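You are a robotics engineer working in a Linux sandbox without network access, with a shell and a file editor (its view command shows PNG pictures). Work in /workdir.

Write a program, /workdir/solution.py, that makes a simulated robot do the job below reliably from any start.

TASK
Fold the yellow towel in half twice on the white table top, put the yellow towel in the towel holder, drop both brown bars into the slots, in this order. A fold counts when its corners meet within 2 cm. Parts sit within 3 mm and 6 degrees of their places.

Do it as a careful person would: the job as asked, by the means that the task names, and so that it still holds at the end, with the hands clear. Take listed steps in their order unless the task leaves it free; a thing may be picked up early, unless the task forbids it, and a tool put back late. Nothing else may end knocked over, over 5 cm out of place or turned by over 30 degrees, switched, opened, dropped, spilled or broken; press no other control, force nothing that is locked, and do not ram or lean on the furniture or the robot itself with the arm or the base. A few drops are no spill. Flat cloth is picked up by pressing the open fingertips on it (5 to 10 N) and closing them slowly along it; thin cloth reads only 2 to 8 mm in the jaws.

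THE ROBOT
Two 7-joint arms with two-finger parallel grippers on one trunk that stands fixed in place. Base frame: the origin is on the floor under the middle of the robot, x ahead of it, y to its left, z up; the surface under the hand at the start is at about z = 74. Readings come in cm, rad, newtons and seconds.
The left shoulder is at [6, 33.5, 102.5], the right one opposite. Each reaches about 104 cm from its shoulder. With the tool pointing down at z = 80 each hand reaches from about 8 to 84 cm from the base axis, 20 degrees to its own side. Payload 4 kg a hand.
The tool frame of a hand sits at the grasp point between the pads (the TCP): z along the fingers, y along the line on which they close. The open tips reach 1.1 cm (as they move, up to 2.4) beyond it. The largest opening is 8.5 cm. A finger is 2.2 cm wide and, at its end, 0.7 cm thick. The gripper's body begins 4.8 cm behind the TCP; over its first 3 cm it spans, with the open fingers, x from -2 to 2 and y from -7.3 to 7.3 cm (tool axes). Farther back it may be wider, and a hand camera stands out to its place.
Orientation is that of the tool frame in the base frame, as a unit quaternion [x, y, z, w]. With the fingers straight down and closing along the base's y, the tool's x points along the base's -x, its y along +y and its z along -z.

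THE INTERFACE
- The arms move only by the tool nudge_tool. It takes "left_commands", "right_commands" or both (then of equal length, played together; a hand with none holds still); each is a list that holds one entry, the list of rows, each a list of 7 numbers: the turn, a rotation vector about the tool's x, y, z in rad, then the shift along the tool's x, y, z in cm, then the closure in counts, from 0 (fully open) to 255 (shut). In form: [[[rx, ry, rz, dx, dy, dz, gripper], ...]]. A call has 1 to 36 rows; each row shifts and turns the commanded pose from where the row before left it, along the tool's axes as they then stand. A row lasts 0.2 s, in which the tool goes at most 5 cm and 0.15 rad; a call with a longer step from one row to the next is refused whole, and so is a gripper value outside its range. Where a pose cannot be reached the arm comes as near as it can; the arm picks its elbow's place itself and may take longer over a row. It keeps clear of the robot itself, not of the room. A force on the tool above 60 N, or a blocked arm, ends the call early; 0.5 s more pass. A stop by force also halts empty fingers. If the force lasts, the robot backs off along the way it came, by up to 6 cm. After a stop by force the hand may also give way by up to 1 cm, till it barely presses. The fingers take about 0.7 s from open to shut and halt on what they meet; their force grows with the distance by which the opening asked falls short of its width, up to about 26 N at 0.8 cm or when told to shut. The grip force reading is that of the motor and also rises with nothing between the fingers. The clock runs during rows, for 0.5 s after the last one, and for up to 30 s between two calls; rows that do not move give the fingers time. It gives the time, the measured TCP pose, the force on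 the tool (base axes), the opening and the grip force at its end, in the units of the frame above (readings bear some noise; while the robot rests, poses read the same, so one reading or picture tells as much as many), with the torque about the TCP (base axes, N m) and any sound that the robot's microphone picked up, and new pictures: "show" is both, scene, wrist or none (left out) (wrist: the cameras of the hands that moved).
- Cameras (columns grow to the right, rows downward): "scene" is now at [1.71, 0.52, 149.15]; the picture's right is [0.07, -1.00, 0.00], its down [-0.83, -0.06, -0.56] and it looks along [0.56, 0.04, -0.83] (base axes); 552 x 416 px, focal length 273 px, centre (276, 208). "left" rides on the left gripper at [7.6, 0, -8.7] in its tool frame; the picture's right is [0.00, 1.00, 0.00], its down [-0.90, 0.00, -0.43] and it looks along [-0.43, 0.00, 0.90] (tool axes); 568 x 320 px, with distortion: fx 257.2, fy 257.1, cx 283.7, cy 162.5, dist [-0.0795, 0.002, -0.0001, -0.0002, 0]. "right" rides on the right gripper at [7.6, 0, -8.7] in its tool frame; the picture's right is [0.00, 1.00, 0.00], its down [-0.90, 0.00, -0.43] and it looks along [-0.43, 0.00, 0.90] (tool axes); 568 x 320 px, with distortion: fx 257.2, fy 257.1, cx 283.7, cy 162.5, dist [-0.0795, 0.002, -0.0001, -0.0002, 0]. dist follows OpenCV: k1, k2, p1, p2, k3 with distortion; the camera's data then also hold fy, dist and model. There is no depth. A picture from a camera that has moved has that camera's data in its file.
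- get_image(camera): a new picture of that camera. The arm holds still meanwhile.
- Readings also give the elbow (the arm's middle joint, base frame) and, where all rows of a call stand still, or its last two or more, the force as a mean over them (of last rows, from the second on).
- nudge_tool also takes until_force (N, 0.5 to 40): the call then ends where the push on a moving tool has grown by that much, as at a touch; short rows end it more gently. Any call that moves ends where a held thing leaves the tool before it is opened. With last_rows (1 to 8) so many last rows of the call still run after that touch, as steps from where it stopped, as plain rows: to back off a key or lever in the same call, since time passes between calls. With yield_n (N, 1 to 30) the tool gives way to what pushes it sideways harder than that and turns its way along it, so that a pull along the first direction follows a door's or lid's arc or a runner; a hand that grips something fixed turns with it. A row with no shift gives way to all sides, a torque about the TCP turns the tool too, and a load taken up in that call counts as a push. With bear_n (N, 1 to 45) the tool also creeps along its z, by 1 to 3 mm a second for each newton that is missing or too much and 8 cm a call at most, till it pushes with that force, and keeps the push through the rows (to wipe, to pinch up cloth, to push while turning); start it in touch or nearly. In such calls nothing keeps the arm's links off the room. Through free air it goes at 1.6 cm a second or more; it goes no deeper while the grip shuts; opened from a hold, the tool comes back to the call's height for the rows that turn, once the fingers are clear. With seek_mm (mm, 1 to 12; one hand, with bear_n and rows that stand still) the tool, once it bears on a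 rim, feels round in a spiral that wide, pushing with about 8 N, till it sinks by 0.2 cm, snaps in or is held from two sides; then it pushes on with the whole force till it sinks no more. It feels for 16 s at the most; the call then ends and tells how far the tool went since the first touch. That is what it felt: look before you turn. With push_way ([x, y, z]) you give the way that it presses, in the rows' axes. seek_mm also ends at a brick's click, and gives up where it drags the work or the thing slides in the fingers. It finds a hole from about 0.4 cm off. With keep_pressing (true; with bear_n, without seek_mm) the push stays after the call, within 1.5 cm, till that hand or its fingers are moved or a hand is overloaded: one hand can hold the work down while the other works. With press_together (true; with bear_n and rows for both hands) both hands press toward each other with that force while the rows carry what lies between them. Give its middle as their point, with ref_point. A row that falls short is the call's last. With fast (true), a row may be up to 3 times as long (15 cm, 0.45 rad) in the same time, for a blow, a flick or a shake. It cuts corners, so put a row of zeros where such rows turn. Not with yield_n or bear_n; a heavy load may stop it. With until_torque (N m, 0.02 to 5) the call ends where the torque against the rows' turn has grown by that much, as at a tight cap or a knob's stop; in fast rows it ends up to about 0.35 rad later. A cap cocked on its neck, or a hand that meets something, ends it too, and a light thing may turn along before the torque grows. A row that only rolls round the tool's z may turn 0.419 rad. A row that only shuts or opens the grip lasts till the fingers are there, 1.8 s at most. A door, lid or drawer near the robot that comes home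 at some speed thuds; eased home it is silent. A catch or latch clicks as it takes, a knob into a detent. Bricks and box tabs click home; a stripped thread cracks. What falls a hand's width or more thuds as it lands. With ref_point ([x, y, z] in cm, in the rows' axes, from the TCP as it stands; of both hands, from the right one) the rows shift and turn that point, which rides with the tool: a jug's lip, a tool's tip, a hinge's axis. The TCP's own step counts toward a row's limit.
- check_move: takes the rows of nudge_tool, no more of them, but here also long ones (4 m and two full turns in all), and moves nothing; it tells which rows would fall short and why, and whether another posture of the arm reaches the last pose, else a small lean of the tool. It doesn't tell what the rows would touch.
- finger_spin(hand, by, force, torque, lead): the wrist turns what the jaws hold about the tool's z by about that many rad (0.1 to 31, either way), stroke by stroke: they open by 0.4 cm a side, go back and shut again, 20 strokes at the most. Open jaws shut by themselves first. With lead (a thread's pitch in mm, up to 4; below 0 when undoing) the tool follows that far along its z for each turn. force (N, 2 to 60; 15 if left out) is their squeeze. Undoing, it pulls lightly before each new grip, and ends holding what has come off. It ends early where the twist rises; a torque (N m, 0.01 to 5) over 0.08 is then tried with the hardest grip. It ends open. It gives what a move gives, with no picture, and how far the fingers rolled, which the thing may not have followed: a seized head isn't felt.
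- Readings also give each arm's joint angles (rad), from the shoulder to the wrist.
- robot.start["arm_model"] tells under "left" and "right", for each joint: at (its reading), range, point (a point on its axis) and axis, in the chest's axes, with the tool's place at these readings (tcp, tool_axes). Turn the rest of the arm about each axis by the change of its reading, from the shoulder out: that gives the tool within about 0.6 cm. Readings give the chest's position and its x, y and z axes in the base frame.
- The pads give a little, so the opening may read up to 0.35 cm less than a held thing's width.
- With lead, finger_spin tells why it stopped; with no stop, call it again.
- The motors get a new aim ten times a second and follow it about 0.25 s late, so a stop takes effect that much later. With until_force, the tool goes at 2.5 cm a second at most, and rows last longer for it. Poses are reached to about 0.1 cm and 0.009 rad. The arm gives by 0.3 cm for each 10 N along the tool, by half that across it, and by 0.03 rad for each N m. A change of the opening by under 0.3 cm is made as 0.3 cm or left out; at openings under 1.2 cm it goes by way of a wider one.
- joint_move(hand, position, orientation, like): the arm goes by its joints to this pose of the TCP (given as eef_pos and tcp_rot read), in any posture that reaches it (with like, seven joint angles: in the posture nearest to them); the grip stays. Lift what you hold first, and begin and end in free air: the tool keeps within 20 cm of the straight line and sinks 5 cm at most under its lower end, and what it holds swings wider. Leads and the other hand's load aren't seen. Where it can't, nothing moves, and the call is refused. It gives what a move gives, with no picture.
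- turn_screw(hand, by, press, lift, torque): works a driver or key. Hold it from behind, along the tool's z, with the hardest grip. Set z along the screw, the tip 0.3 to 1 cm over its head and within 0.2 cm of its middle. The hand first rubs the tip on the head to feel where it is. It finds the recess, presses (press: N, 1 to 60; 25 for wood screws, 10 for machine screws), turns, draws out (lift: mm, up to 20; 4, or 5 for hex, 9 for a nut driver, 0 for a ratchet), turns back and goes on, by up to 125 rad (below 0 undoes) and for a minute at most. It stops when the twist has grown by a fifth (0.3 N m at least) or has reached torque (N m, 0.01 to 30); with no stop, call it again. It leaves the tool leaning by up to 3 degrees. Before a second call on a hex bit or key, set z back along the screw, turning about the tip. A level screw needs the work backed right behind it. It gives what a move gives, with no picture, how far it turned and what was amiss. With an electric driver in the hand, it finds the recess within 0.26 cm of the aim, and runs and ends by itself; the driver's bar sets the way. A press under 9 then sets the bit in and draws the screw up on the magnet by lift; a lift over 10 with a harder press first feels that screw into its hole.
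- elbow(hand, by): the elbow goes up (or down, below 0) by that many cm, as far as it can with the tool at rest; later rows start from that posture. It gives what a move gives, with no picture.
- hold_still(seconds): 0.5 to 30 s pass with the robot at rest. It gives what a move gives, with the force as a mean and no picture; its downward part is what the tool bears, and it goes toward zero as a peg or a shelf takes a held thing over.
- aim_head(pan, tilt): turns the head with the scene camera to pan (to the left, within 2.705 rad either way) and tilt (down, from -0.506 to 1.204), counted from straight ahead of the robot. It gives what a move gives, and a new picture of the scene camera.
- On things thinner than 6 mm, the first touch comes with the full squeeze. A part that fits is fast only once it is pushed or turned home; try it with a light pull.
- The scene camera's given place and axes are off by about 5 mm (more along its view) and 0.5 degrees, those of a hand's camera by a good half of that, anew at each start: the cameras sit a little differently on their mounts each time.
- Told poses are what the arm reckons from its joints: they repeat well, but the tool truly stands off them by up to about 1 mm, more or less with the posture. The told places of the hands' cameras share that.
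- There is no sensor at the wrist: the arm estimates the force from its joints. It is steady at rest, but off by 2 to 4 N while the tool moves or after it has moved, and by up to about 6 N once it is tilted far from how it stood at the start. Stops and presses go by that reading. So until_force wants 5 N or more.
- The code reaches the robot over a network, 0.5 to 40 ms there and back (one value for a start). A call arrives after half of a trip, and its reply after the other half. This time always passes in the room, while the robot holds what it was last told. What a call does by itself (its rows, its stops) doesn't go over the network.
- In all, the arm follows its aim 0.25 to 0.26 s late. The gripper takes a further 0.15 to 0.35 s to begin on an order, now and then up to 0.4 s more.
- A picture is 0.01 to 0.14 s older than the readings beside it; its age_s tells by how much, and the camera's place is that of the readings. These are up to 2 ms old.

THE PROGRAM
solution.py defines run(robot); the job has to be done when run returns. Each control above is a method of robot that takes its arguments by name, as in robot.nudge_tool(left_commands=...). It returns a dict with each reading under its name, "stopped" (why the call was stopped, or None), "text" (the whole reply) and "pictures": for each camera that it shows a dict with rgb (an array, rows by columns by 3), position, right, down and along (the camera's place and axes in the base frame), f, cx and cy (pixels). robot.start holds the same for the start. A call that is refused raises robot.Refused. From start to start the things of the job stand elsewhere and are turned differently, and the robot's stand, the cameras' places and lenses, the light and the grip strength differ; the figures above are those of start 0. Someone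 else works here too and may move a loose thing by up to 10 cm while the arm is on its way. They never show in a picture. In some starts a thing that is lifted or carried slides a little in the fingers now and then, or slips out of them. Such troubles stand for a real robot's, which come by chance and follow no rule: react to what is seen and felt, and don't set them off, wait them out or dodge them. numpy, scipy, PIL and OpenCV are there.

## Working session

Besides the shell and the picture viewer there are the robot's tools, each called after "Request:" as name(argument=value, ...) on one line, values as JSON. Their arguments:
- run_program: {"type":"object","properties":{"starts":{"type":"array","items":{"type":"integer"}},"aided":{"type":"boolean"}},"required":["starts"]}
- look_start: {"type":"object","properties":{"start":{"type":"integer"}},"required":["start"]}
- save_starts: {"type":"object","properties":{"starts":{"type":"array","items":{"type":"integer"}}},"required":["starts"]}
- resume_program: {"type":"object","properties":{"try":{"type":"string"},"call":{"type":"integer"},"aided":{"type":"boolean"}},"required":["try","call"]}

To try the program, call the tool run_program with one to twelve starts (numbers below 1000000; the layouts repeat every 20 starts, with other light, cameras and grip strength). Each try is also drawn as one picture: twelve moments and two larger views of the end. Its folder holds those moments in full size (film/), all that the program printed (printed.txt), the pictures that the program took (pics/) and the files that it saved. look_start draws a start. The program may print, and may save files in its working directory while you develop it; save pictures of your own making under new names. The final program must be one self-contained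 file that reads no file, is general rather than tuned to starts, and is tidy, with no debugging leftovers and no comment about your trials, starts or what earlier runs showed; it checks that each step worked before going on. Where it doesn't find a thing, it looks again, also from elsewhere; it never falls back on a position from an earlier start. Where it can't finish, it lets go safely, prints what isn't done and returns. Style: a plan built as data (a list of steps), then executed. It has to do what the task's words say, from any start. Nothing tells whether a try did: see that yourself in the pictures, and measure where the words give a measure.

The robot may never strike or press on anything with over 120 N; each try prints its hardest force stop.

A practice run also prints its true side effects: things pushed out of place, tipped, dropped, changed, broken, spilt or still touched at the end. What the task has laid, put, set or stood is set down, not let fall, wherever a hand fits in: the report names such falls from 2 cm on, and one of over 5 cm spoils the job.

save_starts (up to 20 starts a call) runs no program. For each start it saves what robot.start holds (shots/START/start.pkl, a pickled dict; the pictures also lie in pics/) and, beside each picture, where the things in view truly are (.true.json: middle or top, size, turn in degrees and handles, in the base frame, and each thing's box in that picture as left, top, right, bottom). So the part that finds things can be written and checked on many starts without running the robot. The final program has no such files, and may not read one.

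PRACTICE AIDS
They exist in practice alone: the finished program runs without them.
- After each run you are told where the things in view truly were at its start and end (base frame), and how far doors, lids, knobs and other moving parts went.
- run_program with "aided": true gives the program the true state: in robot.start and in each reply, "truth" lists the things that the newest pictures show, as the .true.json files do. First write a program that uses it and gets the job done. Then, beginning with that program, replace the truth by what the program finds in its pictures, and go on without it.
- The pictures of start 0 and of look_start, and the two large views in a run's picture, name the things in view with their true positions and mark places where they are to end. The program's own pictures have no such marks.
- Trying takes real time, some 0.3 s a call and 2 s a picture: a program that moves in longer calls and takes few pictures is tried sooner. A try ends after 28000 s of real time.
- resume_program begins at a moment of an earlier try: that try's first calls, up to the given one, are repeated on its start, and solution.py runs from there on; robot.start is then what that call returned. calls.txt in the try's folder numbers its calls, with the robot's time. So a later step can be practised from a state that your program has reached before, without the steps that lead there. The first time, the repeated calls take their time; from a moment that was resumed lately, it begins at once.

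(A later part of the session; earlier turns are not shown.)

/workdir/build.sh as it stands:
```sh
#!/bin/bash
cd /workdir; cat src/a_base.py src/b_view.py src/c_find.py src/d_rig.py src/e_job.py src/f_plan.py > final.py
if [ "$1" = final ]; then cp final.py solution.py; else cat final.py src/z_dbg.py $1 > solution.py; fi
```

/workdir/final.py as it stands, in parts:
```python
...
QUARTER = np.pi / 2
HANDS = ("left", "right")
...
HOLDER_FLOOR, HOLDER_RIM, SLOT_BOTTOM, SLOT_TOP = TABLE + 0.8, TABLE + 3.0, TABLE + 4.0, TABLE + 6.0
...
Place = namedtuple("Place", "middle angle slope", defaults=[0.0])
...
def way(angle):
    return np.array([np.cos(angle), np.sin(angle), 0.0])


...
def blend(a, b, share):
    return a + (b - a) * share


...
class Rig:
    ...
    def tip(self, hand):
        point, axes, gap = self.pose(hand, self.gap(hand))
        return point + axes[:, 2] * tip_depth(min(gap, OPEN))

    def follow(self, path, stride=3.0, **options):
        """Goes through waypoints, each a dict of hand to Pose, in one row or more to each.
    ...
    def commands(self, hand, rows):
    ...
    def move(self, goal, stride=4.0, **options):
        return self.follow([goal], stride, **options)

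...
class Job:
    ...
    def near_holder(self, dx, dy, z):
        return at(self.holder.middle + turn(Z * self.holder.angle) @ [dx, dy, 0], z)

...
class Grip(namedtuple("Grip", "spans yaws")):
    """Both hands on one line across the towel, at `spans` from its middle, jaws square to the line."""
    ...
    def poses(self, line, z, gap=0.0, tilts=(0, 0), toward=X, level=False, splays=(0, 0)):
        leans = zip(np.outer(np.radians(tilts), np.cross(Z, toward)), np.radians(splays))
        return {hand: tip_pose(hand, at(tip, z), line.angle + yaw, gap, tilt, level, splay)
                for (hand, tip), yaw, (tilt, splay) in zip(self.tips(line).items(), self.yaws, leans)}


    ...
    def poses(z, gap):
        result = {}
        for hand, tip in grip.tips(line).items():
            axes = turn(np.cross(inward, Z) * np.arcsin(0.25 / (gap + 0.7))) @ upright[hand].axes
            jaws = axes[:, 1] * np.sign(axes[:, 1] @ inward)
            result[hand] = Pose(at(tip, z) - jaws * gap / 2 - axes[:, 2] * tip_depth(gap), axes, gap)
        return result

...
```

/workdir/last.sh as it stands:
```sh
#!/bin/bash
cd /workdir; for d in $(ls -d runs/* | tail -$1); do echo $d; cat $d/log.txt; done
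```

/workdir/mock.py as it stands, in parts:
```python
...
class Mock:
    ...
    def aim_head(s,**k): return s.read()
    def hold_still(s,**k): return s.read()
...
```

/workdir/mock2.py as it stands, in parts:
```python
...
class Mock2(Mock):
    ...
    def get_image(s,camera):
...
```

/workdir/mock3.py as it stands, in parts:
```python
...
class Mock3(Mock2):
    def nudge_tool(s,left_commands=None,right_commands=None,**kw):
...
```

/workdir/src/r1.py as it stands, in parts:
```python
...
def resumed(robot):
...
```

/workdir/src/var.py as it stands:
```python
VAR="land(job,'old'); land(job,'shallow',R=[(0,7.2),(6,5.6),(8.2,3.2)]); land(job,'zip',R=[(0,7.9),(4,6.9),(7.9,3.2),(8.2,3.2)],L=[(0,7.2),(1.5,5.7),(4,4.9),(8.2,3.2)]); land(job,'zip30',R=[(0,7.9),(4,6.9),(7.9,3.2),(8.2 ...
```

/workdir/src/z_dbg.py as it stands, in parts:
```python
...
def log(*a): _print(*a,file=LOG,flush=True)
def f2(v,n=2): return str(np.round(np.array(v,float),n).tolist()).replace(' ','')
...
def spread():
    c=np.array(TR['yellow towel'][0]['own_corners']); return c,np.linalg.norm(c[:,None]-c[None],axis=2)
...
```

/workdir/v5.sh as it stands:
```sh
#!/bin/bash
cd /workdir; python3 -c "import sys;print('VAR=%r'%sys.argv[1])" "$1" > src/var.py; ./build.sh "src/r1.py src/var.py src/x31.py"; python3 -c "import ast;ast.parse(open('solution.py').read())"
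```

View /workdir/v/a.png

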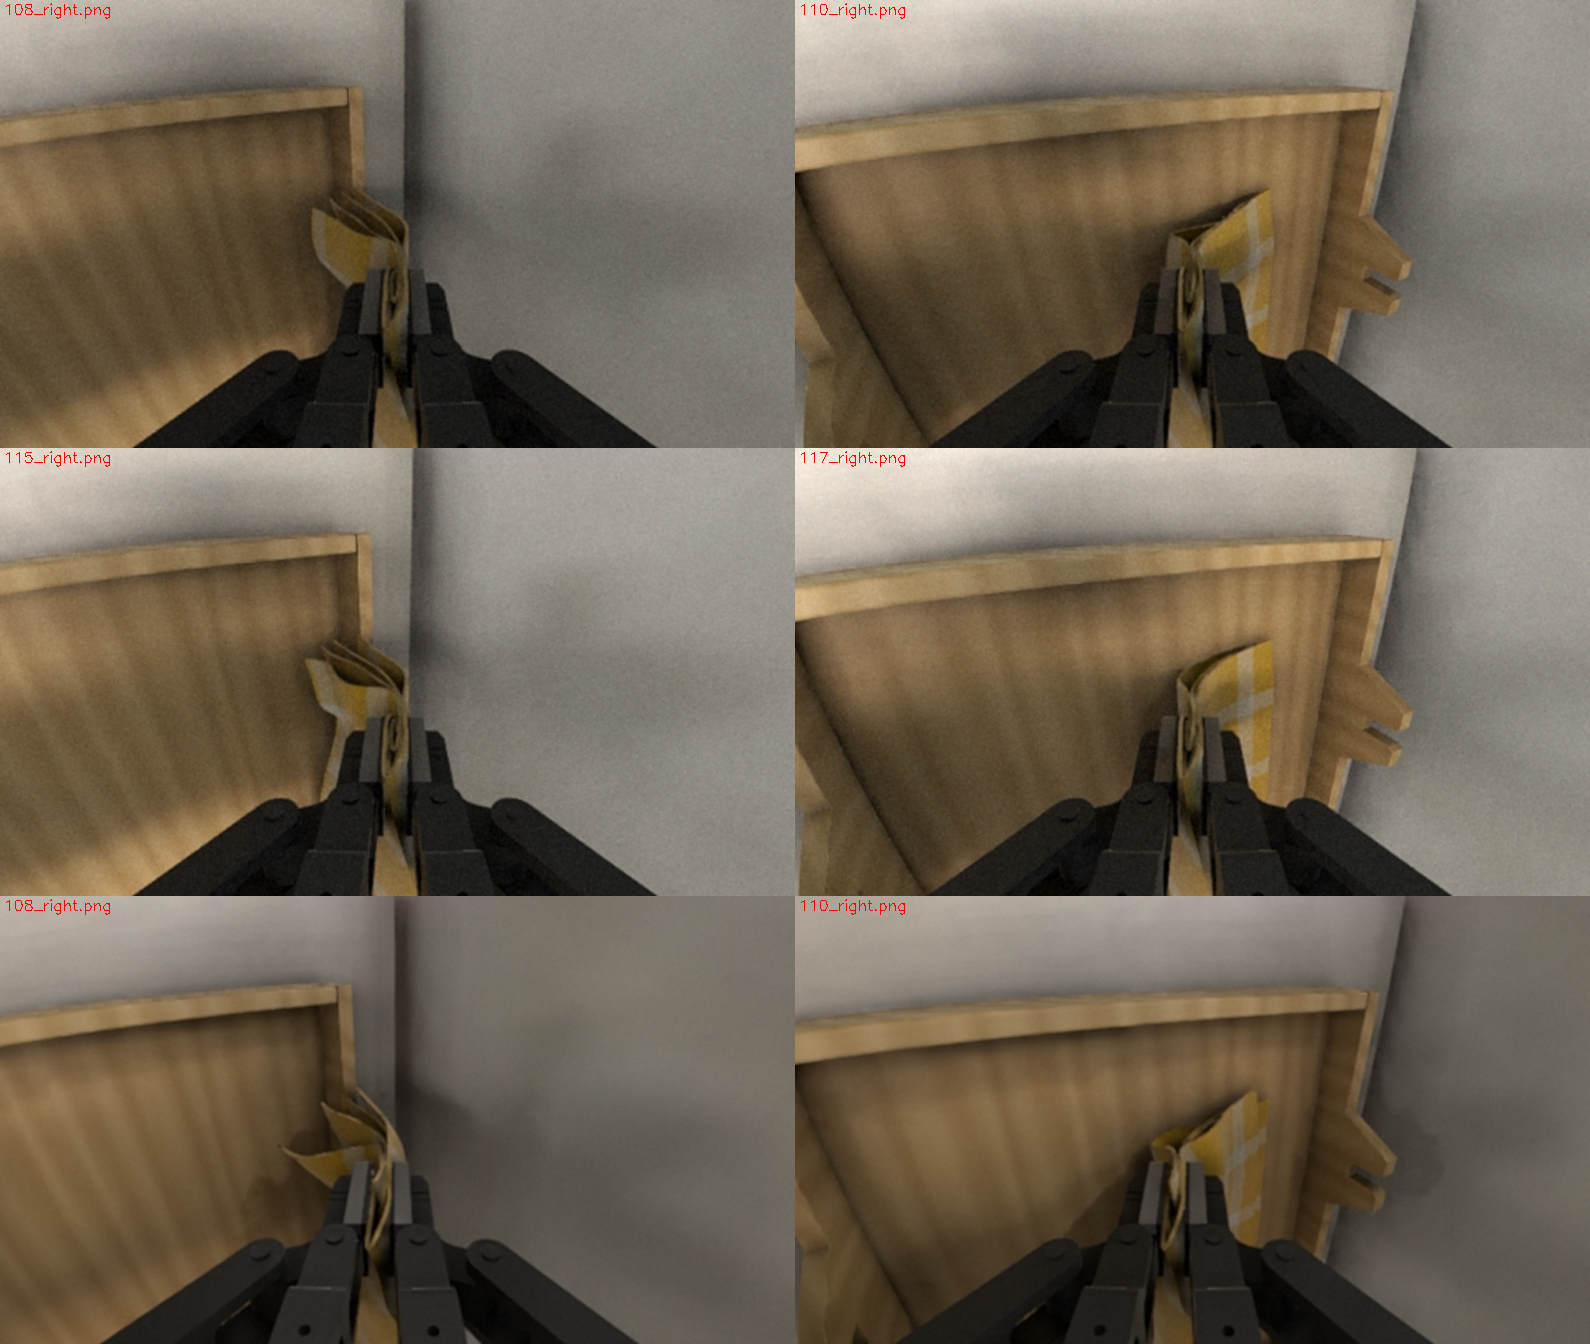

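```bash
cd /workdir && cat > src/x31.py <<'EOF'
def peek(rig,w,cam='right'):
    rig.robot.get_image(camera=cam); c,d=spread(); t=rig.tip('right'); return c-t,d.max()
OLD=[(0,7.9),(4,6.9),(7.9,3.2),(8.2,3.2)]
SH=[(0,7.2),(6,5.6),(8.2,3.2)]
def land(job,name,R=OLD,L=None,splay=(0,0),tilts=(15,38),last=(0,20),step=0.9,yaw=0,back=0,side=[(0,0),(9,0)]):
    rig=job.rig; L=L or R; a=job.holder.angle; toward=way(a-QUARTER); start=job.near_holder(0,8.5+back,HOLDER_FLOOR)
    def row(run,up=0,taut=None):
        sh=max(run,0)/(10.5+back); taut=1-sh**2 if taut is None else taut; P={}
        g=Grip((8.6,-8.6),(np.pi,np.radians(yaw)*taut))
        for h,C in (('left',L),('right',R)):
            z=HOLDER_FLOOR+np.interp(run,*np.transpose(C))+up
            P[h]=g.poses(Place(start+toward*run+way(a)*np.interp(run,*np.transpose(side)),a),z,0,blend(np.array(tilts),np.array(last),sh**2),toward,splays=np.multiply(splay,taut))[h]
        return P
    rig.move(row(0,6),2.0); rig.move(row(0,0.8),2.5); h,_=peek(rig,'')
    end=R[-1][0]
    rig.follow([row(r) for r in np.unique(np.r_[np.linspace(0,end,int(end/step)+1),[p[0] for p in R+L]].round(2))])
    e,m=peek(rig,'')
    log('%-8s'%name,'hang y',f2(h[[0,3,2,1],1],1),'x1 %.1f z'%(h[1,0]-h[0,0]),f2(h[[0,2,1],2],1),' end',f2((e[[3,2,1]]-e[0])[:,:2],1),'M %.1f'%m,'***'*int(m>1.8))
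    rig.move(row(end-4,9),2.0)
def run(robot):
    job,name=resumed(robot); exec(VAR,globals(),dict(job=job))
    robot.aim_head(pan=2.0,tilt=-0.4)
EOF
./v5.sh "D=[(0,-3),(6,1.5),(9,1.5)]; land(job,'diag',R=SH,side=D); land(job,'yaw-25',R=SH,yaw=-25); land(job,'both',R=SH,yaw=-25,side=D); land(job,'yaw+25',R=SH,yaw=25); land(job,'spl8',R=SH,splay=(0,8),side=D); land(job,'spl15',R=SH,splay=(0,15),side=D)"
```

```text
(no output)
```

Request:
resume_program(try="111_start237", call=81, aided=true)

```text
start 237: the program ran to its end; ended at 225 s after 37 calls; force stops 0; side effects: yellow towel is still touched; picture: runs/127_start237/film.png
truly, at the start (base frame, cm): yellow towel middle [51.5, -1.2, 74.1], its own corners [[61.2, 22.4, 74.1], [32.8, 15.8, 74.1], [41.8, -24.5, 74.1], [70.4, -18.3, 74.1]], 100% lying open; white table top top [58.5, -21.5, 74.0], turned 90.0 degrees; towel holder top [44.0, 35.5, 74.8], turned 90.0 degrees; holder bar middle [52.3, -28.2, 75.0], turned 177.0 degrees; holder bar middle [44.3, -38.1, 75.0], turned 167.0 degrees; towel holder middle [44.0, 35.5, 77.0], turned -90.0 degrees; teal mailer left inner wall middle [38.5, -43.8, 74.1], turned to 0.0 degrees (shut 90.0, open 0.0); teal mailer left wall top middle [38.5, -46.7, 74.1], turned to 0.0 degrees (shut 90.0, open 0.0); teal mailer left back ear middle [46.4, -50.4, 74.1], turned to 0.0 degrees (shut 90.0, open 0.0); teal mailer left lid wing middle [54.6, -51.6, 74.1], turned to 0.0 degrees (shut 90.0, open 0.0); teal mailer left outer wall middle [38.5, -49.7, 74.1], turned to -0.0 degrees (shut 90.0, open 0.0)
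truly, at the end (base frame, cm): yellow towel middle [43.8, 40.2, 88.6], its own corners [[33.2, 40.7, 84.0], [33.3, 40.2, 83.5], [33.4, 40.5, 83.2], [33.6, 40.7, 83.2]], 8% lying open; towel holder top [44.0, 35.5, 74.8], turned 90.0 degrees; towel holder middle [44.0, 35.5, 77.0], turned -90.0 degrees
truly, parts that move: teal mailer left inner wall turns from 90 (shut) to 0 (open) degrees: 0 at the start, 0 to 0 on the way, 0 at the end; teal mailer left wall top turns from 90 (shut) to 0 (open) degrees: 0 at the start, 0 to 0 on the way, 0 at the end; teal mailer left back ear turns from 90 (shut) to 0 (open) degrees: 0 at the start, 0 to 0 on the way, 0 at the end; teal mailer left lid wing turns from 90 (shut) to 0 (open) degrees: 0 at the start, 0 to 0 on the way, 0 at the end; teal mailer left outer wall turns from 90 (shut) to 0 (open) degrees: -0 at the start, -0 to -0 on the way, -0 at the end
```

Request:
resume_program(try="111_start238", call=81, aided=true)

```text
start 238: the program ran to its end; ended at 227 s after 37 calls; force stops 0; side effects: yellow towel is still touched; picture: runs/128_start238/film.png
truly, at the start (base frame, cm): yellow towel middle [38.2, 4.9, 74.1], its own corners [[54.9, 24.1, 74.1], [25.8, 27.1, 74.1], [21.5, -14.0, 74.1], [50.6, -17.4, 74.1]], 100% lying open; white table top top [53.5, -16.5, 74.0], turned 90.0 degrees; towel holder top [39.0, 40.5, 74.8], turned 90.0 degrees; holder bar middle [48.7, -23.0, 75.0], turned 176.0 degrees; holder bar middle [47.7, -30.1, 75.0], turned -177.0 degrees; towel holder middle [39.0, 40.5, 77.0], turned -90.0 degrees; teal mailer left inner wall middle [33.5, -38.8, 74.1], turned to 0.0 degrees (shut 90.0, open 0.0); teal mailer left lid wing middle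 [49.6, -46.6, 74.1], turned to 0.0 degrees (shut 90.0, open 0.0); teal mailer left back ear middle [41.4, -45.4, 74.1], turned to 0.0 degrees (shut 90.0, open 0.0); teal mailer left wall top middle [33.5, -41.8, 74.1], turned to 0.0 degrees (shut 90.0, open 0.0); teal mailer left outer wall middle [33.5, -44.7, 74.1], turned to -0.0 degrees (shut 90.0, open 0.0)
truly, at the end (base frame, cm): yellow towel middle [39.2, 45.2, 88.5], its own corners [[28.3, 45.9, 84.2], [29.5, 44.6, 82.7], [29.2, 45.6, 82.8], [29.2, 46.0, 83.0]], 8% lying open; towel holder top [39.0, 40.5, 74.8], turned 90.0 degrees; towel holder middle [39.0, 40.5, 77.0], turned -90.0 degrees
truly, parts that move: teal mailer left inner wall turns from 90 (shut) to 0 (open) degrees: 0 at the start, 0 to 0 on the way, 0 at the end; teal mailer left lid wing turns from 90 (shut) to 0 (open) degrees: 0 at the start, 0 to 0 on the way, 0 at the end; teal mailer left back ear turns from 90 (shut) to 0 (open) degrees: 0 at the start, 0 to 0 on the way, 0 at the end; teal mailer left wall top turns from 90 (shut) to 0 (open) degrees: 0 at the start, 0 to 0 on the way, 0 at the end; teal mailer left outer wall turns from 90 (shut) to 0 (open) degrees: -0 at the start, -0 to -0 on the way, -0 at the end
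```

```bash
cd /workdir && ./last.sh 2
```

```text
runs/127_start237
111_237:81
diag     hang y [2.1,1.2,0.4,-0.6] x1 0.7 z [-5.9,-6.6,-6.3]  end [[0.4,0.2],[0.5,-0.2],[0.2,-1.5]] M 1.7 
yaw-25   hang y [4.6,4.4,2.3,2.0] x1 -0.6 z [-4.8,-6.3,-6.0]  end [[0.3,0.2],[0.4,-0.1],[0.0,-1.1]] M 1.4 
both     hang y [4.1,3.9,2.6,1.5] x1 -0.2 z [-5.0,-5.7,-6.1]  end [[0.2,0.2],[0.3,-0.2],[-0.2,-1.1]] M 1.4 
yaw+25   hang y [3.6,4.1,3.9,1.9] x1 0.9 z [-5.5,-5.8,-3.4]  end [[0.3,0.2],[0.3,0.0],[0.0,-1.3]] M 1.6 
spl8     hang y [1.8,1.5,1.3,0.5] x1 0.0 z [-5.8,-6.6,-6.1]  end [[0.3,0.3],[0.2,0.0],[-0.1,-1.1]] M 1.5 
spl15    hang y [0.8,0.6,0.3,0.1] x1 -0.1 z [-5.8,-6.6,-6.3]  end [[0.3,0.3],[0.2,0.0],[-0.1,-0.8]] M 1.2 
runs/128_start238
111_238:81
diag     hang y [2.6,3.6,3.2,-2.6] x1 0.5 z [-5.5,-5.7,-5.7]  end [[0.8,0.8],[1.1,0.8],[0.9,-1.5]] M 2.3 ***
yaw-25   hang y [1.8,2.3,2.0,0.5] x1 0.9 z [-5.5,-6.7,-7.1]  end [[0.8,0.9],[0.9,0.7],[0.5,-1.0]] M 1.9 ***
both     hang y [2.2,2.7,1.7,0.6] x1 0.8 z [-5.3,-6.7,-7.1]  end [[0.8,0.8],[0.7,0.6],[0.3,-1.0]] M 1.9 ***
yaw+25   hang y [3.4,4.2,4.0,0.1] x1 4.3 z [-5.4,-6.0,-6.1]  end [[0.9,1.1],[0.9,0.9],[0.6,-1.4]] M 2.5 ***
spl8     hang y [1.1,1.3,0.9,-1.2] x1 1.3 z [-5.8,-7.1,-6.9]  end [[0.8,1.0],[0.8,0.9],[0.6,-0.2]] M 1.3 
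spl15    hang y [0.8,1.1,0.7,-0.3] x1 0.7 z [-5.7,-7.0,-7.1]  end [[0.9,0.8],[0.8,0.6],[0.6,0.3]] M 1.2 
```

```bash
cd /workdir && ./v5.sh "D=[(0,-3),(6,1.5),(9,1.5)]; land(job,'y20s8D',R=SH,yaw=-20,splay=(0,8),side=D); land(job,'y20s15D',R=SH,yaw=-20,splay=(0,15),side=D); land(job,'y20s8',R=SH,yaw=-20,splay=(0,8)); land(job,'s8D',R=SH,splay=(0,8),side=D); land(job,'old'); land(job,'s15D',R=SH,splay=(0,15),side=D); land(job,'s15',R=SH,splay=(0,15))"
```

```text
(no output)
```

Request:
resume_program(try="124_start241", call=91, aided=true)

```text
start 241: the program ran to its end; ended at 234 s after 43 calls; force stops 0; side effects: yellow towel is still touched; picture: runs/129_start241/film.png
truly, at the start (base frame, cm): yellow towel middle [43.3, -4.2, 74.1], its own corners [[56.6, 17.5, 74.1], [27.4, 15.6, 74.1], [30.0, -25.7, 74.1], [59.2, -24.1, 74.1]], 100% lying open; white table top top [53.5, -26.5, 74.0], turned 90.0 degrees; towel holder top [39.0, 30.5, 74.8], turned 90.0 degrees; holder bar middle [51.8, -33.0, 75.0], turned 176.0 degrees; holder bar middle [38.9, -39.4, 75.0], turned 176.0 degrees; towel holder middle [39.0, 30.5, 77.0], turned -90.0 degrees; teal mailer left inner wall middle [33.5, -48.8, 74.1], turned to 0.0 degrees (shut 90.0, open 0.0); teal mailer left wall top middle [33.5, -51.8, 74.1], turned to 0.0 degrees (shut 90.0, open 0.0); teal mailer left back ear middle [41.4, -55.4, 74.1], turned to 0.0 degrees (shut 90.0, open 0.0); teal mailer left lid wing middle [49.6, -56.6, 74.1], turned to 0.0 degrees (shut 90.0, open 0.0); teal mailer left outer wall middle [33.5, -54.7, 74.1], turned to -0.0 degrees (shut 90.0, open 0.0); teal mailer left front ear middle [25.6, -55.4, 74.1], turned to -0.0 degrees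 (shut 90.0, open 0.0)
truly, at the end (base frame, cm): yellow towel middle [39.0, 35.1, 88.3], its own corners [[28.5, 36.5, 83.3], [29.4, 33.6, 82.7], [29.1, 35.9, 82.5], [28.8, 36.5, 82.8]], 7% lying open; towel holder top [39.0, 30.5, 74.8], turned 90.0 degrees; towel holder middle [39.0, 30.5, 77.0], turned -90.0 degrees
truly, parts that move: teal mailer left inner wall turns from 90 (shut) to 0 (open) degrees: 0 at the start, 0 to 0 on the way, 0 at the end; teal mailer left wall top turns from 90 (shut) to 0 (open) degrees: 0 at the start, 0 to 0 on the way, 0 at the end; teal mailer left back ear turns from 90 (shut) to 0 (open) degrees: 0 at the start, 0 to 0 on the way, 0 at the end; teal mailer left lid wing turns from 90 (shut) to 0 (open) degrees: 0 at the start, 0 to 0 on the way, 0 at the end; teal mailer left outer wall turns from 90 (shut) to 0 (open) degrees: -0 at the start, -0 to -0 on the way, -0 at the end; teal mailer left front ear turns from 90 (shut) to 0 (open) degrees: -0 at the start, -0 to -0 on the way, -0 at the end; teal mailer back wall turns from 90 (shut) to 0 (open) degrees: -0 at the start, -0 to -0 on the way, -0 at the end; teal mailer front wall turns from 90 (shut) to 0 (open) degrees: 0 at the start, 0 to 0 on the way, 0 at the end
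```

Request:
resume_program(try="124_start244", call=87, aided=true)

```text
start 244: the program ran to its end; ended at 223 s after 43 calls; force stops 0; side effects: yellow towel is still touched; picture: runs/130_start244/film.png
truly, at the start (base frame, cm): yellow towel middle [45.0, -6.5, 74.1], its own corners [[59.7, 14.3, 74.1], [30.4, 14.3, 74.1], [30.3, -27.1, 74.1], [59.6, -27.4, 74.1]], 99% lying open; white table top top [58.5, -26.5, 74.0], turned 90.0 degrees; towel holder top [44.0, 30.5, 74.8], turned 90.0 degrees; holder bar middle [41.3, -28.9, 75.0], turned 180.0 degrees; holder bar middle [40.6, -39.3, 75.0], turned 151.0 degrees; teal mailer left inner wall middle [38.5, -48.8, 74.1], turned to 0.0 degrees (shut 90.0, open 0.0); towel holder middle [44.0, 30.5, 77.0], turned -90.0 degrees; teal mailer left wall top middle [38.5, -51.8, 74.1], turned to 0.0 degrees (shut 90.0, open 0.0); teal mailer left back ear middle [46.4, -55.4, 74.1], turned to 0.0 degrees (shut 90.0, open 0.0); teal mailer left outer wall middle [38.5, -54.7, 74.1], turned to -0.0 degrees (shut 90.0, open 0.0); teal mailer left lid wing middle [54.6, -56.6, 74.1], turned to 0.0 degrees (shut 90.0, open 0.0); teal mailer left front ear middle [30.6, -55.4, 74.1], turned to -0.0 degrees (shut 90.0, open 0.0)
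truly, at the end (base frame, cm): yellow towel middle [44.0, 35.1, 88.2], its own corners [[33.5, 36.2, 83.6], [33.9, 34.1, 83.1], [33.7, 35.6, 83.0], [34.1, 36.0, 83.0]], 7% lying open; towel holder top [44.0, 30.5, 74.8], turned 90.0 degrees; towel holder middle [44.0, 30.5, 77.0], turned -90.0 degrees
truly, parts that move: teal mailer left inner wall turns from 90 (shut) to 0 (open) degrees: 0 at the start, 0 to 0 on the way, 0 at the end; teal mailer left wall top turns from 90 (shut) to 0 (open) degrees: 0 at the start, 0 to 0 on the way, 0 at the end; teal mailer left back ear turns from 90 (shut) to 0 (open) degrees: 0 at the start, 0 to 0 on the way, 0 at the end; teal mailer left outer wall turns from 90 (shut) to 0 (open) degrees: -0 at the start, -0 to -0 on the way, -0 at the end; teal mailer left lid wing turns from 90 (shut) to 0 (open) degrees: 0 at the start, 0 to 0 on the way, 0 at the end; teal mailer left front ear turns from 90 (shut) to 0 (open) degrees: -0 at the start, -0 to -0 on the way, -0 at the end; teal mailer front wall turns from 90 (shut) to 0 (open) degrees: 0 at the start, 0 to 0 on the way, 0 at the end; teal mailer back wall turns from 90 (shut) to 0 (open) degrees: -0 at the start, -0 to -0 on the way, -0 at the end
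```

```bash
cd /workdir && ./last.sh 2
```

```text
runs/129_start241
124_241:91
y20s8D   hang y [1.5,1.5,0.9,-0.3] x1 0.7 z [-6.1,-6.9,-7.6]  end [[0.3,-0.1],[0.6,-0.1],[0.9,-6.2]] M 6.3 ***
y20s15D  hang y [1.3,1.3,0.8,-0.9] x1 0.8 z [-6.0,-6.8,-7.4]  end [[0.4,0.2],[0.6,0.0],[1.1,-6.0]] M 6.2 ***
y20s8    hang y [1.8,1.8,1.2,-0.6] x1 0.7 z [-6.2,-7.0,-7.5]  end [[0.2,-0.2],[0.5,-0.3],[0.9,-4.3]] M 4.4 ***
s8D      hang y [1.9,1.9,1.1,-0.2] x1 0.8 z [-6.3,-7.1,-7.5]  end [[0.3,0.1],[0.5,-0.1],[0.7,-4.1]] M 4.2 ***
old      hang y [2.3,2.2,1.8,0.1] x1 0.7 z [-6.2,-7.0,-7.3]  end [[0.2,-0.1],[0.5,-0.1],[0.7,-3.2]] M 3.3 ***
s15D     hang y [1.6,1.6,0.8,-1.6] x1 1.1 z [-6.3,-7.2,-7.1]  end [[0.4,0.2],[0.5,0.2],[0.7,-3.2]] M 3.4 ***
s15      hang y [1.6,1.6,1.0,-1.6] x1 1.0 z [-6.3,-7.2,-7.0]  end [[0.4,0.3],[0.6,0.3],[0.8,-2.9]] M 3.2 ***
runs/130_start244
124_244:87
y20s8D   hang y [2.0,1.7,1.3,0.1] x1 0.2 z [-6.1,-6.8,-7.4]  end [[0.6,0.0],[0.3,-0.2],[0.3,-0.2]] M 0.6 
y20s15D  hang y [1.6,1.4,1.0,0.6] x1 0.1 z [-5.8,-6.5,-7.2]  end [[0.7,0.1],[0.3,-0.1],[0.2,-3.0]] M 3.1 ***
y20s8    hang y [1.7,1.5,1.3,-0.1] x1 0.1 z [-6.0,-6.7,-6.8]  end [[0.6,0.0],[0.3,-0.1],[0.3,-3.3]] M 3.3 ***
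s8D      hang y [2.0,1.8,1.4,-0.0] x1 0.3 z [-6.2,-6.8,-6.8]  end [[0.7,0.2],[0.3,0.0],[0.5,-3.0]] M 3.2 ***
old      hang y [2.5,2.4,2.3,0.7] x1 0.3 z [-6.1,-6.7,-6.5]  end [[0.6,0.0],[0.3,-0.2],[0.5,-3.5]] M 3.5 ***
s15D     hang y [1.6,1.5,0.7,-0.8] x1 0.3 z [-6.1,-6.7,-6.7]  end [[0.8,0.2],[0.4,-0.1],[0.5,-3.1]] M 3.3 ***
s15      hang y [1.5,1.4,1.0,-0.5] x1 0.3 z [-6.1,-6.7,-6.8]  end [[0.7,0.2],[0.3,0.0],[0.6,-3.0]] M 3.2 ***
```

```bash
cd /workdir && cat >> src/x31.py <<'EOF'
def dash(job,name,C,splay=(0,0),tilts=(15,38),last=(0,20),yaw=0,back=0,fast=False,wait=2,tail=0.4):
    rig=job.rig; a=job.holder.angle; toward=way(a-QUARTER); start=job.near_holder(0,8.5+back,HOLDER_FLOOR)
    def row(run,z,dx=0,taut=1):
        g=Grip((8.6,-8.6),(np.pi,np.radians(yaw)*taut))
        return g.poses(Place(start+toward*run+way(a)*dx,a),HOLDER_FLOOR+z,0,blend(np.array(last),np.array(tilts),taut),toward,splays=np.multiply(splay,taut))
    r0,z0,*x0=C[0]
    rig.move(row(r0,z0+5,*x0),2.0); rig.move(row(r0,z0,*x0),2.0); rig.state=rig.robot.hold_still(seconds=0.5); h,_=peek(rig,'')
    rows=[row(*c) for c in C[1:]+[C[-1]]]
    rig.state=rig.robot.nudge_tool(**{hd+'_commands':[rig.commands(hd,rows)] for hd in HANDS},**({'fast':True} if fast else {}))
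    t=rig.state['t']; e,m=peek(rig,'')
    log('%-8s'%name,'hang y',f2(h[[0,3,2,1],1],1),'x1 %.1f z'%(h[1,0]-h[0,0]),f2(h[[0,2,1],2],1),' end',f2(e[0,1:],1),f2((e[[3,2,1]]-e[0])[:,:2],1),'M %.1f'%m,'***'*int(m>1.8))
    rig.move(row(C[-1][0]-4,12),2.0)
EOF
./v5.sh "dash(job,'fast1',[(0,8.5),(8.2,3.2)],fast=True); dash(job,'fast2',[(0,8.5),(6,5.6),(8.2,3.2)],fast=True); dash(job,'norm',[(0,8.3),(4.4,6.2),(8.2,3.2)])"
```

```text
(no output)
```

Request:
resume_program(try="124_start241", call=91, aided=true)

```text
start 241: the program ran to its end; ended at 202 s after 22 calls; force stops 0; side effects: yellow towel is still touched; picture: runs/131_start241/film.png
truly, at the start (base frame, cm): yellow towel middle [43.3, -4.2, 74.1], its own corners [[56.6, 17.5, 74.1], [27.4, 15.6, 74.1], [30.0, -25.7, 74.1], [59.2, -24.1, 74.1]], 100% lying open; white table top top [53.5, -26.5, 74.0], turned 90.0 degrees; towel holder top [39.0, 30.5, 74.8], turned 90.0 degrees; holder bar middle [51.8, -33.0, 75.0], turned 176.0 degrees; holder bar middle [38.9, -39.4, 75.0], turned 176.0 degrees; towel holder middle [39.0, 30.5, 77.0], turned -90.0 degrees; teal mailer left inner wall middle [33.5, -48.8, 74.1], turned to 0.0 degrees (shut 90.0, open 0.0); teal mailer left wall top middle [33.5, -51.8, 74.1], turned to 0.0 degrees (shut 90.0, open 0.0); teal mailer left back ear middle [41.4, -55.4, 74.1], turned to 0.0 degrees (shut 90.0, open 0.0); teal mailer left lid wing middle [49.6, -56.6, 74.1], turned to 0.0 degrees (shut 90.0, open 0.0); teal mailer left outer wall middle [33.5, -54.7, 74.1], turned to -0.0 degrees (shut 90.0, open 0.0); teal mailer left front ear middle [25.6, -55.4, 74.1], turned to -0.0 degrees (shut 90.0, open 0.0)
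truly, at the end (base frame, cm): yellow towel middle [39.0, 35.0, 85.4], its own corners [[28.7, 38.0, 80.5], [29.3, 36.2, 79.2], [29.3, 37.0, 79.8], [29.0, 37.5, 80.2]], 8% lying open; towel holder top [39.0, 30.5, 74.8], turned 90.0 degrees; towel holder middle [39.0, 30.5, 77.0], turned -90.0 degrees
truly, parts that move: teal mailer left inner wall turns from 90 (shut) to 0 (open) degrees: 0 at the start, 0 to 0 on the way, 0 at the end; teal mailer left wall top turns from 90 (shut) to 0 (open) degrees: 0 at the start, 0 to 0 on the way, 0 at the end; teal mailer left back ear turns from 90 (shut) to 0 (open) degrees: 0 at the start, 0 to 0 on the way, 0 at the end; teal mailer left lid wing turns from 90 (shut) to 0 (open) degrees: 0 at the start, 0 to 0 on the way, 0 at the end; teal mailer left outer wall turns from 90 (shut) to 0 (open) degrees: -0 at the start, -0 to -0 on the way, -0 at the end; teal mailer left front ear turns from 90 (shut) to 0 (open) degrees: -0 at the start, -0 to -0 on the way, -0 at the end
```

Request:
resume_program(try="111_start238", call=81, aided=true)

```text
start 238: the program ran to its end; ended at 202 s after 22 calls; force stops 0; side effects: yellow towel is still touched; picture: runs/132_start238/film.png
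truly, at the start (base frame, cm): yellow towel middle [38.2, 4.9, 74.1], its own corners [[54.9, 24.1, 74.1], [25.8, 27.1, 74.1], [21.5, -14.0, 74.1], [50.6, -17.4, 74.1]], 100% lying open; white table top top [53.5, -16.5, 74.0], turned 90.0 degrees; towel holder top [39.0, 40.5, 74.8], turned 90.0 degrees; holder bar middle [48.7, -23.0, 75.0], turned 176.0 degrees; holder bar middle [47.7, -30.1, 75.0], turned -177.0 degrees; towel holder middle [39.0, 40.5, 77.0], turned -90.0 degrees; teal mailer left inner wall middle [33.5, -38.8, 74.1], turned to 0.0 degrees (shut 90.0, open 0.0); teal mailer left lid wing middle [49.6, -46.6, 74.1], turned to 0.0 degrees (shut 90.0, open 0.0); teal mailer left back ear middle [41.4, -45.4, 74.1], turned to 0.0 degrees (shut 90.0, open 0.0); teal mailer left wall top middle [33.5, -41.8, 74.1], turned to 0.0 degrees (shut 90.0, open 0.0); teal mailer left outer wall middle [33.5, -44.7, 74.1], turned to -0.0 degrees (shut 90.0, open 0.0)
truly, at the end (base frame, cm): yellow towel middle [38.9, 45.1, 85.5], its own corners [[28.3, 47.0, 81.3], [31.2, 44.5, 79.9], [29.4, 46.2, 79.8], [29.1, 46.7, 80.1]], 9% lying open; towel holder top [39.0, 40.5, 74.8], turned 90.0 degrees; towel holder middle [39.0, 40.5, 77.0], turned -90.0 degrees
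truly, parts that move: teal mailer left inner wall turns from 90 (shut) to 0 (open) degrees: 0 at the start, 0 to 0 on the way, 0 at the end; teal mailer left lid wing turns from 90 (shut) to 0 (open) degrees: 0 at the start, 0 to 0 on the way, 0 at the end; teal mailer left back ear turns from 90 (shut) to 0 (open) degrees: 0 at the start, 0 to 0 on the way, 0 at the end; teal mailer left wall top turns from 90 (shut) to 0 (open) degrees: 0 at the start, 0 to 0 on the way, 0 at the end; teal mailer left outer wall turns from 90 (shut) to 0 (open) degrees: -0 at the start, -0 to -0 on the way, -0 at the end
```

```bash
cd /workdir && ./last.sh 2
```

```text
runs/131_start241
124_241:91
fast1    hang y [2.2,2.2,1.9,1.1] x1 0.9 z [-6.3,-7.0,-7.6]  end [6.9,-2.7] [[0.2,-0.3],[0.6,-0.3],[0.5,-0.4]] M 0.8 
fast2    hang y [2.3,2.3,1.8,1.4] x1 0.8 z [-6.4,-7.0,-7.6]  end [6.8,-2.6] [[0.2,-0.1],[0.5,-0.3],[0.5,-0.2]] M 0.7 
norm     hang y [2.2,2.2,1.7,0.7] x1 0.7 z [-6.3,-7.0,-7.6]  end [6.8,-2.6] [[0.3,-0.1],[0.7,-0.2],[0.5,-0.1]] M 0.8 
runs/132_start238
111_238:81
fast1    hang y [3.1,2.0,1.4,-1.7] x1 1.9 z [-4.2,-6.9,-6.5]  end [5.3,-2.9] [[0.8,1.3],[1.0,1.2],[0.6,-0.9]] M 2.2 ***
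fast2    hang y [2.1,1.8,1.0,-1.0] x1 2.1 z [-5.6,-7.0,-6.7]  end [5.4,-2.9] [[0.9,1.2],[0.9,1.1],[2.8,-0.8]] M 2.9 ***
norm     hang y [2.1,1.8,1.2,-0.3] x1 2.5 z [-5.5,-6.9,-6.8]  end [5.2,-2.9] [[0.8,1.3],[0.9,1.2],[3.0,-0.2]] M 3.0 ***
```

```bash
cd /workdir && ./v5.sh "N=[(0,8.3),(4.4,6.2),(8.2,3.2)]; dash(job,'s15',N,splay=(0,15)); dash(job,'s12y15',N,splay=(0,12),yaw=-15); dash(job,'s15y15F',[(0,8.5,-2),(8.2,3.2,1)],splay=(0,15),yaw=-15,fast=True); dash(job,'y25',N,yaw=-25)"
```

```text
(no output)
```

Request:
resume_program(try="124_start241", call=91, aided=true)

```text
start 241: the program ran to its end; ended at 207 s after 29 calls; force stops 0; side effects: yellow towel is still touched; picture: runs/133_start241/film.png
truly, at the start (base frame, cm): yellow towel middle [43.3, -4.2, 74.1], its own corners [[56.6, 17.5, 74.1], [27.4, 15.6, 74.1], [30.0, -25.7, 74.1], [59.2, -24.1, 74.1]], 100% lying open; white table top top [53.5, -26.5, 74.0], turned 90.0 degrees; towel holder top [39.0, 30.5, 74.8], turned 90.0 degrees; holder bar middle [51.8, -33.0, 75.0], turned 176.0 degrees; holder bar middle [38.9, -39.4, 75.0], turned 176.0 degrees; towel holder middle [39.0, 30.5, 77.0], turned -90.0 degrees; teal mailer left inner wall middle [33.5, -48.8, 74.1], turned to 0.0 degrees (shut 90.0, open 0.0); teal mailer left wall top middle [33.5, -51.8, 74.1], turned to 0.0 degrees (shut 90.0, open 0.0); teal mailer left back ear middle [41.4, -55.4, 74.1], turned to 0.0 degrees (shut 90.0, open 0.0); teal mailer left lid wing middle [49.6, -56.6, 74.1], turned to 0.0 degrees (shut 90.0, open 0.0); teal mailer left outer wall middle [33.5, -54.7, 74.1], turned to -0.0 degrees (shut 90.0, open 0.0); teal mailer left front ear middle [25.6, -55.4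, 74.1], turned to -0.0 degrees (shut 90.0, open 0.0)
truly, at the end (base frame, cm): yellow towel middle [39.1, 35.0, 85.2], its own corners [[29.0, 39.0, 80.8], [29.9, 38.1, 79.5], [29.8, 38.4, 80.0], [29.5, 38.9, 80.5]], 9% lying open; towel holder top [39.0, 30.5, 74.8], turned 90.0 degrees; towel holder middle [39.0, 30.5, 77.0], turned -90.0 degrees
truly, parts that move: teal mailer left inner wall turns from 90 (shut) to 0 (open) degrees: 0 at the start, 0 to 0 on the way, 0 at the end; teal mailer left wall top turns from 90 (shut) to 0 (open) degrees: 0 at the start, 0 to 0 on the way, 0 at the end; teal mailer left back ear turns from 90 (shut) to 0 (open) degrees: 0 at the start, 0 to 0 on the way, 0 at the end; teal mailer left lid wing turns from 90 (shut) to 0 (open) degrees: 0 at the start, 0 to 0 on the way, 0 at the end; teal mailer left outer wall turns from 90 (shut) to 0 (open) degrees: -0 at the start, -0 to -0 on the way, -0 at the end; teal mailer left front ear turns from 90 (shut) to 0 (open) degrees: -0 at the start, -0 to -0 on the way, -0 at the end
```

Request:
resume_program(try="111_start238", call=81, aided=true)

```text
start 238: the program ran to its end; ended at 208 s after 29 calls; force stops 0; side effects: yellow towel is still touched; picture: runs/134_start238/film.png
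truly, at the start (base frame, cm): yellow towel middle [38.2, 4.9, 74.1], its own corners [[54.9, 24.1, 74.1], [25.8, 27.1, 74.1], [21.5, -14.0, 74.1], [50.6, -17.4, 74.1]], 100% lying open; white table top top [53.5, -16.5, 74.0], turned 90.0 degrees; towel holder top [39.0, 40.5, 74.8], turned 90.0 degrees; holder bar middle [48.7, -23.0, 75.0], turned 176.0 degrees; holder bar middle [47.7, -30.1, 75.0], turned -177.0 degrees; towel holder middle [39.0, 40.5, 77.0], turned -90.0 degrees; teal mailer left inner wall middle [33.5, -38.8, 74.1], turned to 0.0 degrees (shut 90.0, open 0.0); teal mailer left lid wing middle [49.6, -46.6, 74.1], turned to 0.0 degrees (shut 90.0, open 0.0); teal mailer left back ear middle [41.4, -45.4, 74.1], turned to 0.0 degrees (shut 90.0, open 0.0); teal mailer left wall top middle [33.5, -41.8, 74.1], turned to 0.0 degrees (shut 90.0, open 0.0); teal mailer left outer wall middle [33.5, -44.7, 74.1], turned to -0.0 degrees (shut 90.0, open 0.0)
truly, at the end (base frame, cm): yellow towel middle [39.0, 45.0, 85.3], its own corners [[28.3, 46.9, 81.2], [29.4, 45.1, 79.7], [29.1, 46.9, 79.9], [29.1, 47.3, 80.1]], 9% lying open; towel holder top [39.0, 40.5, 74.8], turned 90.0 degrees; towel holder middle [39.0, 40.5, 77.0], turned -90.0 degrees
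truly, parts that move: teal mailer left inner wall turns from 90 (shut) to 0 (open) degrees: 0 at the start, 0 to 0 on the way, 0 at the end; teal mailer left lid wing turns from 90 (shut) to 0 (open) degrees: 0 at the start, 0 to 0 on the way, 0 at the end; teal mailer left back ear turns from 90 (shut) to 0 (open) degrees: 0 at the start, 0 to 0 on the way, 0 at the end; teal mailer left wall top turns from 90 (shut) to 0 (open) degrees: 0 at the start, 0 to 0 on the way, 0 at the end; teal mailer left outer wall turns from 90 (shut) to 0 (open) degrees: -0 at the start, -0 to -0 on the way, -0 at the end
```

```bash
cd /workdir && ./last.sh 2
```

```text
runs/133_start241
124_241:91
s15      hang y [1.4,1.4,0.7,-1.3] x1 1.0 z [-6.4,-7.1,-7.6]  end [6.4,-2.7] [[0.4,0.3],[0.8,0.3],[0.8,0.2]] M 0.9 
s12y15   hang y [1.5,1.5,1.2,1.0] x1 0.9 z [-6.2,-7.1,-7.7]  end [6.6,-2.7] [[0.4,0.2],[0.7,0.2],[0.8,0.1]] M 0.9 
s15y15F  hang y [1.5,1.5,1.2,1.0] x1 0.9 z [-6.1,-7.0,-7.7]  end [6.7,-2.7] [[0.3,0.2],[0.5,0.0],[0.7,0.1]] M 0.8 
y25      hang y [4.4,2.2,2.3,1.3] x1 -0.3 z [-5.7,-5.9,-7.7]  end [6.4,-2.6] [[-0.3,-0.8],[0.0,-0.7],[0.0,-0.6]] M 0.9 
runs/134_start238
111_238:81
s15      hang y [0.3,0.6,0.0,-0.6] x1 1.4 z [-5.6,-6.8,-6.9]  end [5.4,-1.7] [[0.8,0.9],[0.9,0.7],[0.9,-0.1]] M 1.7 
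s12y15   hang y [1.0,1.2,0.5,0.4] x1 0.8 z [-5.5,-6.7,-7.0]  end [5.0,-2.6] [[0.8,1.1],[0.9,0.9],[0.7,0.3]] M 1.4 
s15y15F  hang y [0.8,1.0,0.4,0.3] x1 0.8 z [-5.4,-6.7,-7.1]  end [4.9,-2.5] [[0.8,1.0],[0.8,0.8],[0.6,0.5]] M 1.3 
y25      hang y [2.3,2.3,2.0,-0.2] x1 0.7 z [-5.6,-6.9,-6.9]  end [5.3,-2.7] [[0.7,0.7],[0.8,0.7],[0.2,-1.2]] M 2.0 ***
```

```bash
cd /workdir && for r in $(ls runs | cut -d_ -f1 | sort | uniq -c | awk '$1>=6 && $2>=90{print $2}'); do for d in runs/${r}_*; do [ -f $d/log.txt ] && { echo -n "${d#runs/} "; grep "towel sides" $d/log.txt | tail -1 | sed -E 's/.*own (\[\[.*\]\]).*(M [0-9.]+).*/\1 \2/' | sed -E 's/,-?0\.[0-9]\]/]/g'| tr '\n' ' '; echo; }; done; done | tail -64
```

```text
090_start160 [[0.3,-0.2],[0.7,-0.2],[0.2,-0.9]] M 1.0 
090_start162 [[0.4,0.1],[0.8,0.0],[0.3,-0.6]] M 0.9 
090_start165 [[11.5,7.0,1.4],[10.4,4.0],[-1.4,-4.1]] M 17.1 
090_start166 [[0.4,-0.2],[2.0,-0.1],[1.8,-0.8]] M 2.0 
090_start168 [[0.1,-0.2],[0.5,-0.3],[0.1,-0.9]] M 1.0 
090_start169 [[0.0,-0.2],[0.5,-0.2],[0.3,-0.9]] M 1.0 
090_start170 [[0.3,-0.2],[0.5,-0.4],[-0.1,-1.1]] M 1.2 
090_start173 [[0.2,-0.2],[0.6,-0.3],[0.2,-0.9]] M 1.0 
090_start174 [[0.2,-0.2],[0.6,-0.2],[0.2,-0.9]] M 1.0 
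090_start176 [[0.1,-0.2],[0.5,-0.2],[0.2,-0.8]] M 1.0 
090_start177 [[0.5,-0.1],[0.7,-0.4],[0.2,-1.1]] M 1.2 
090_start178 [[0.4,-0.1],[0.7,0.0],[0.3,-0.9]] M 1.1 
124_start240 [[0.2,-0.3],[0.6,-0.3],[0.1,-0.9]] M 1.0 
124_start241 [[0.1,-0.3],[0.6,-0.1],[0.2,-1.0]] M 1.1 
124_start242 [[0.3,-0.1],[0.6,-0.2],[0.2,-0.7]] M 1.1 
124_start243 [[0.2,-0.2],[0.7,-0.2],[0.4,-0.6]] M 0.9 
124_start244 [[0.6,0.0],[0.6,0.0],[0.2,-0.8]] M 1.0 
124_start245 [[0.2,-0.2],[0.5,-0.4],[0.1,-1.2]] M 1.3 
124_start248 [[0.4,-0.2],[0.6,-0.1],[0.3,-0.7]] M 0.9 
124_start249 [[1.3,0.6],[0.8,0.3],[0.6,-0.3]] M 1.4 
124_start250 [[0.7,0.0],[0.7,-0.4],[0.1,-1.1]] M 1.3 
124_start256 [[0.3,-0.2],[0.3,0.0],[0.1,-0.9]] M 1.0 
124_start257 [[0.5,0.2],[1.0,0.0],[-0.3,-2.4]] M 2.7 
124_start258 [[1.2,0.2],[0.5,-0.3],[0.2,-1.0]] M 1.6 
```

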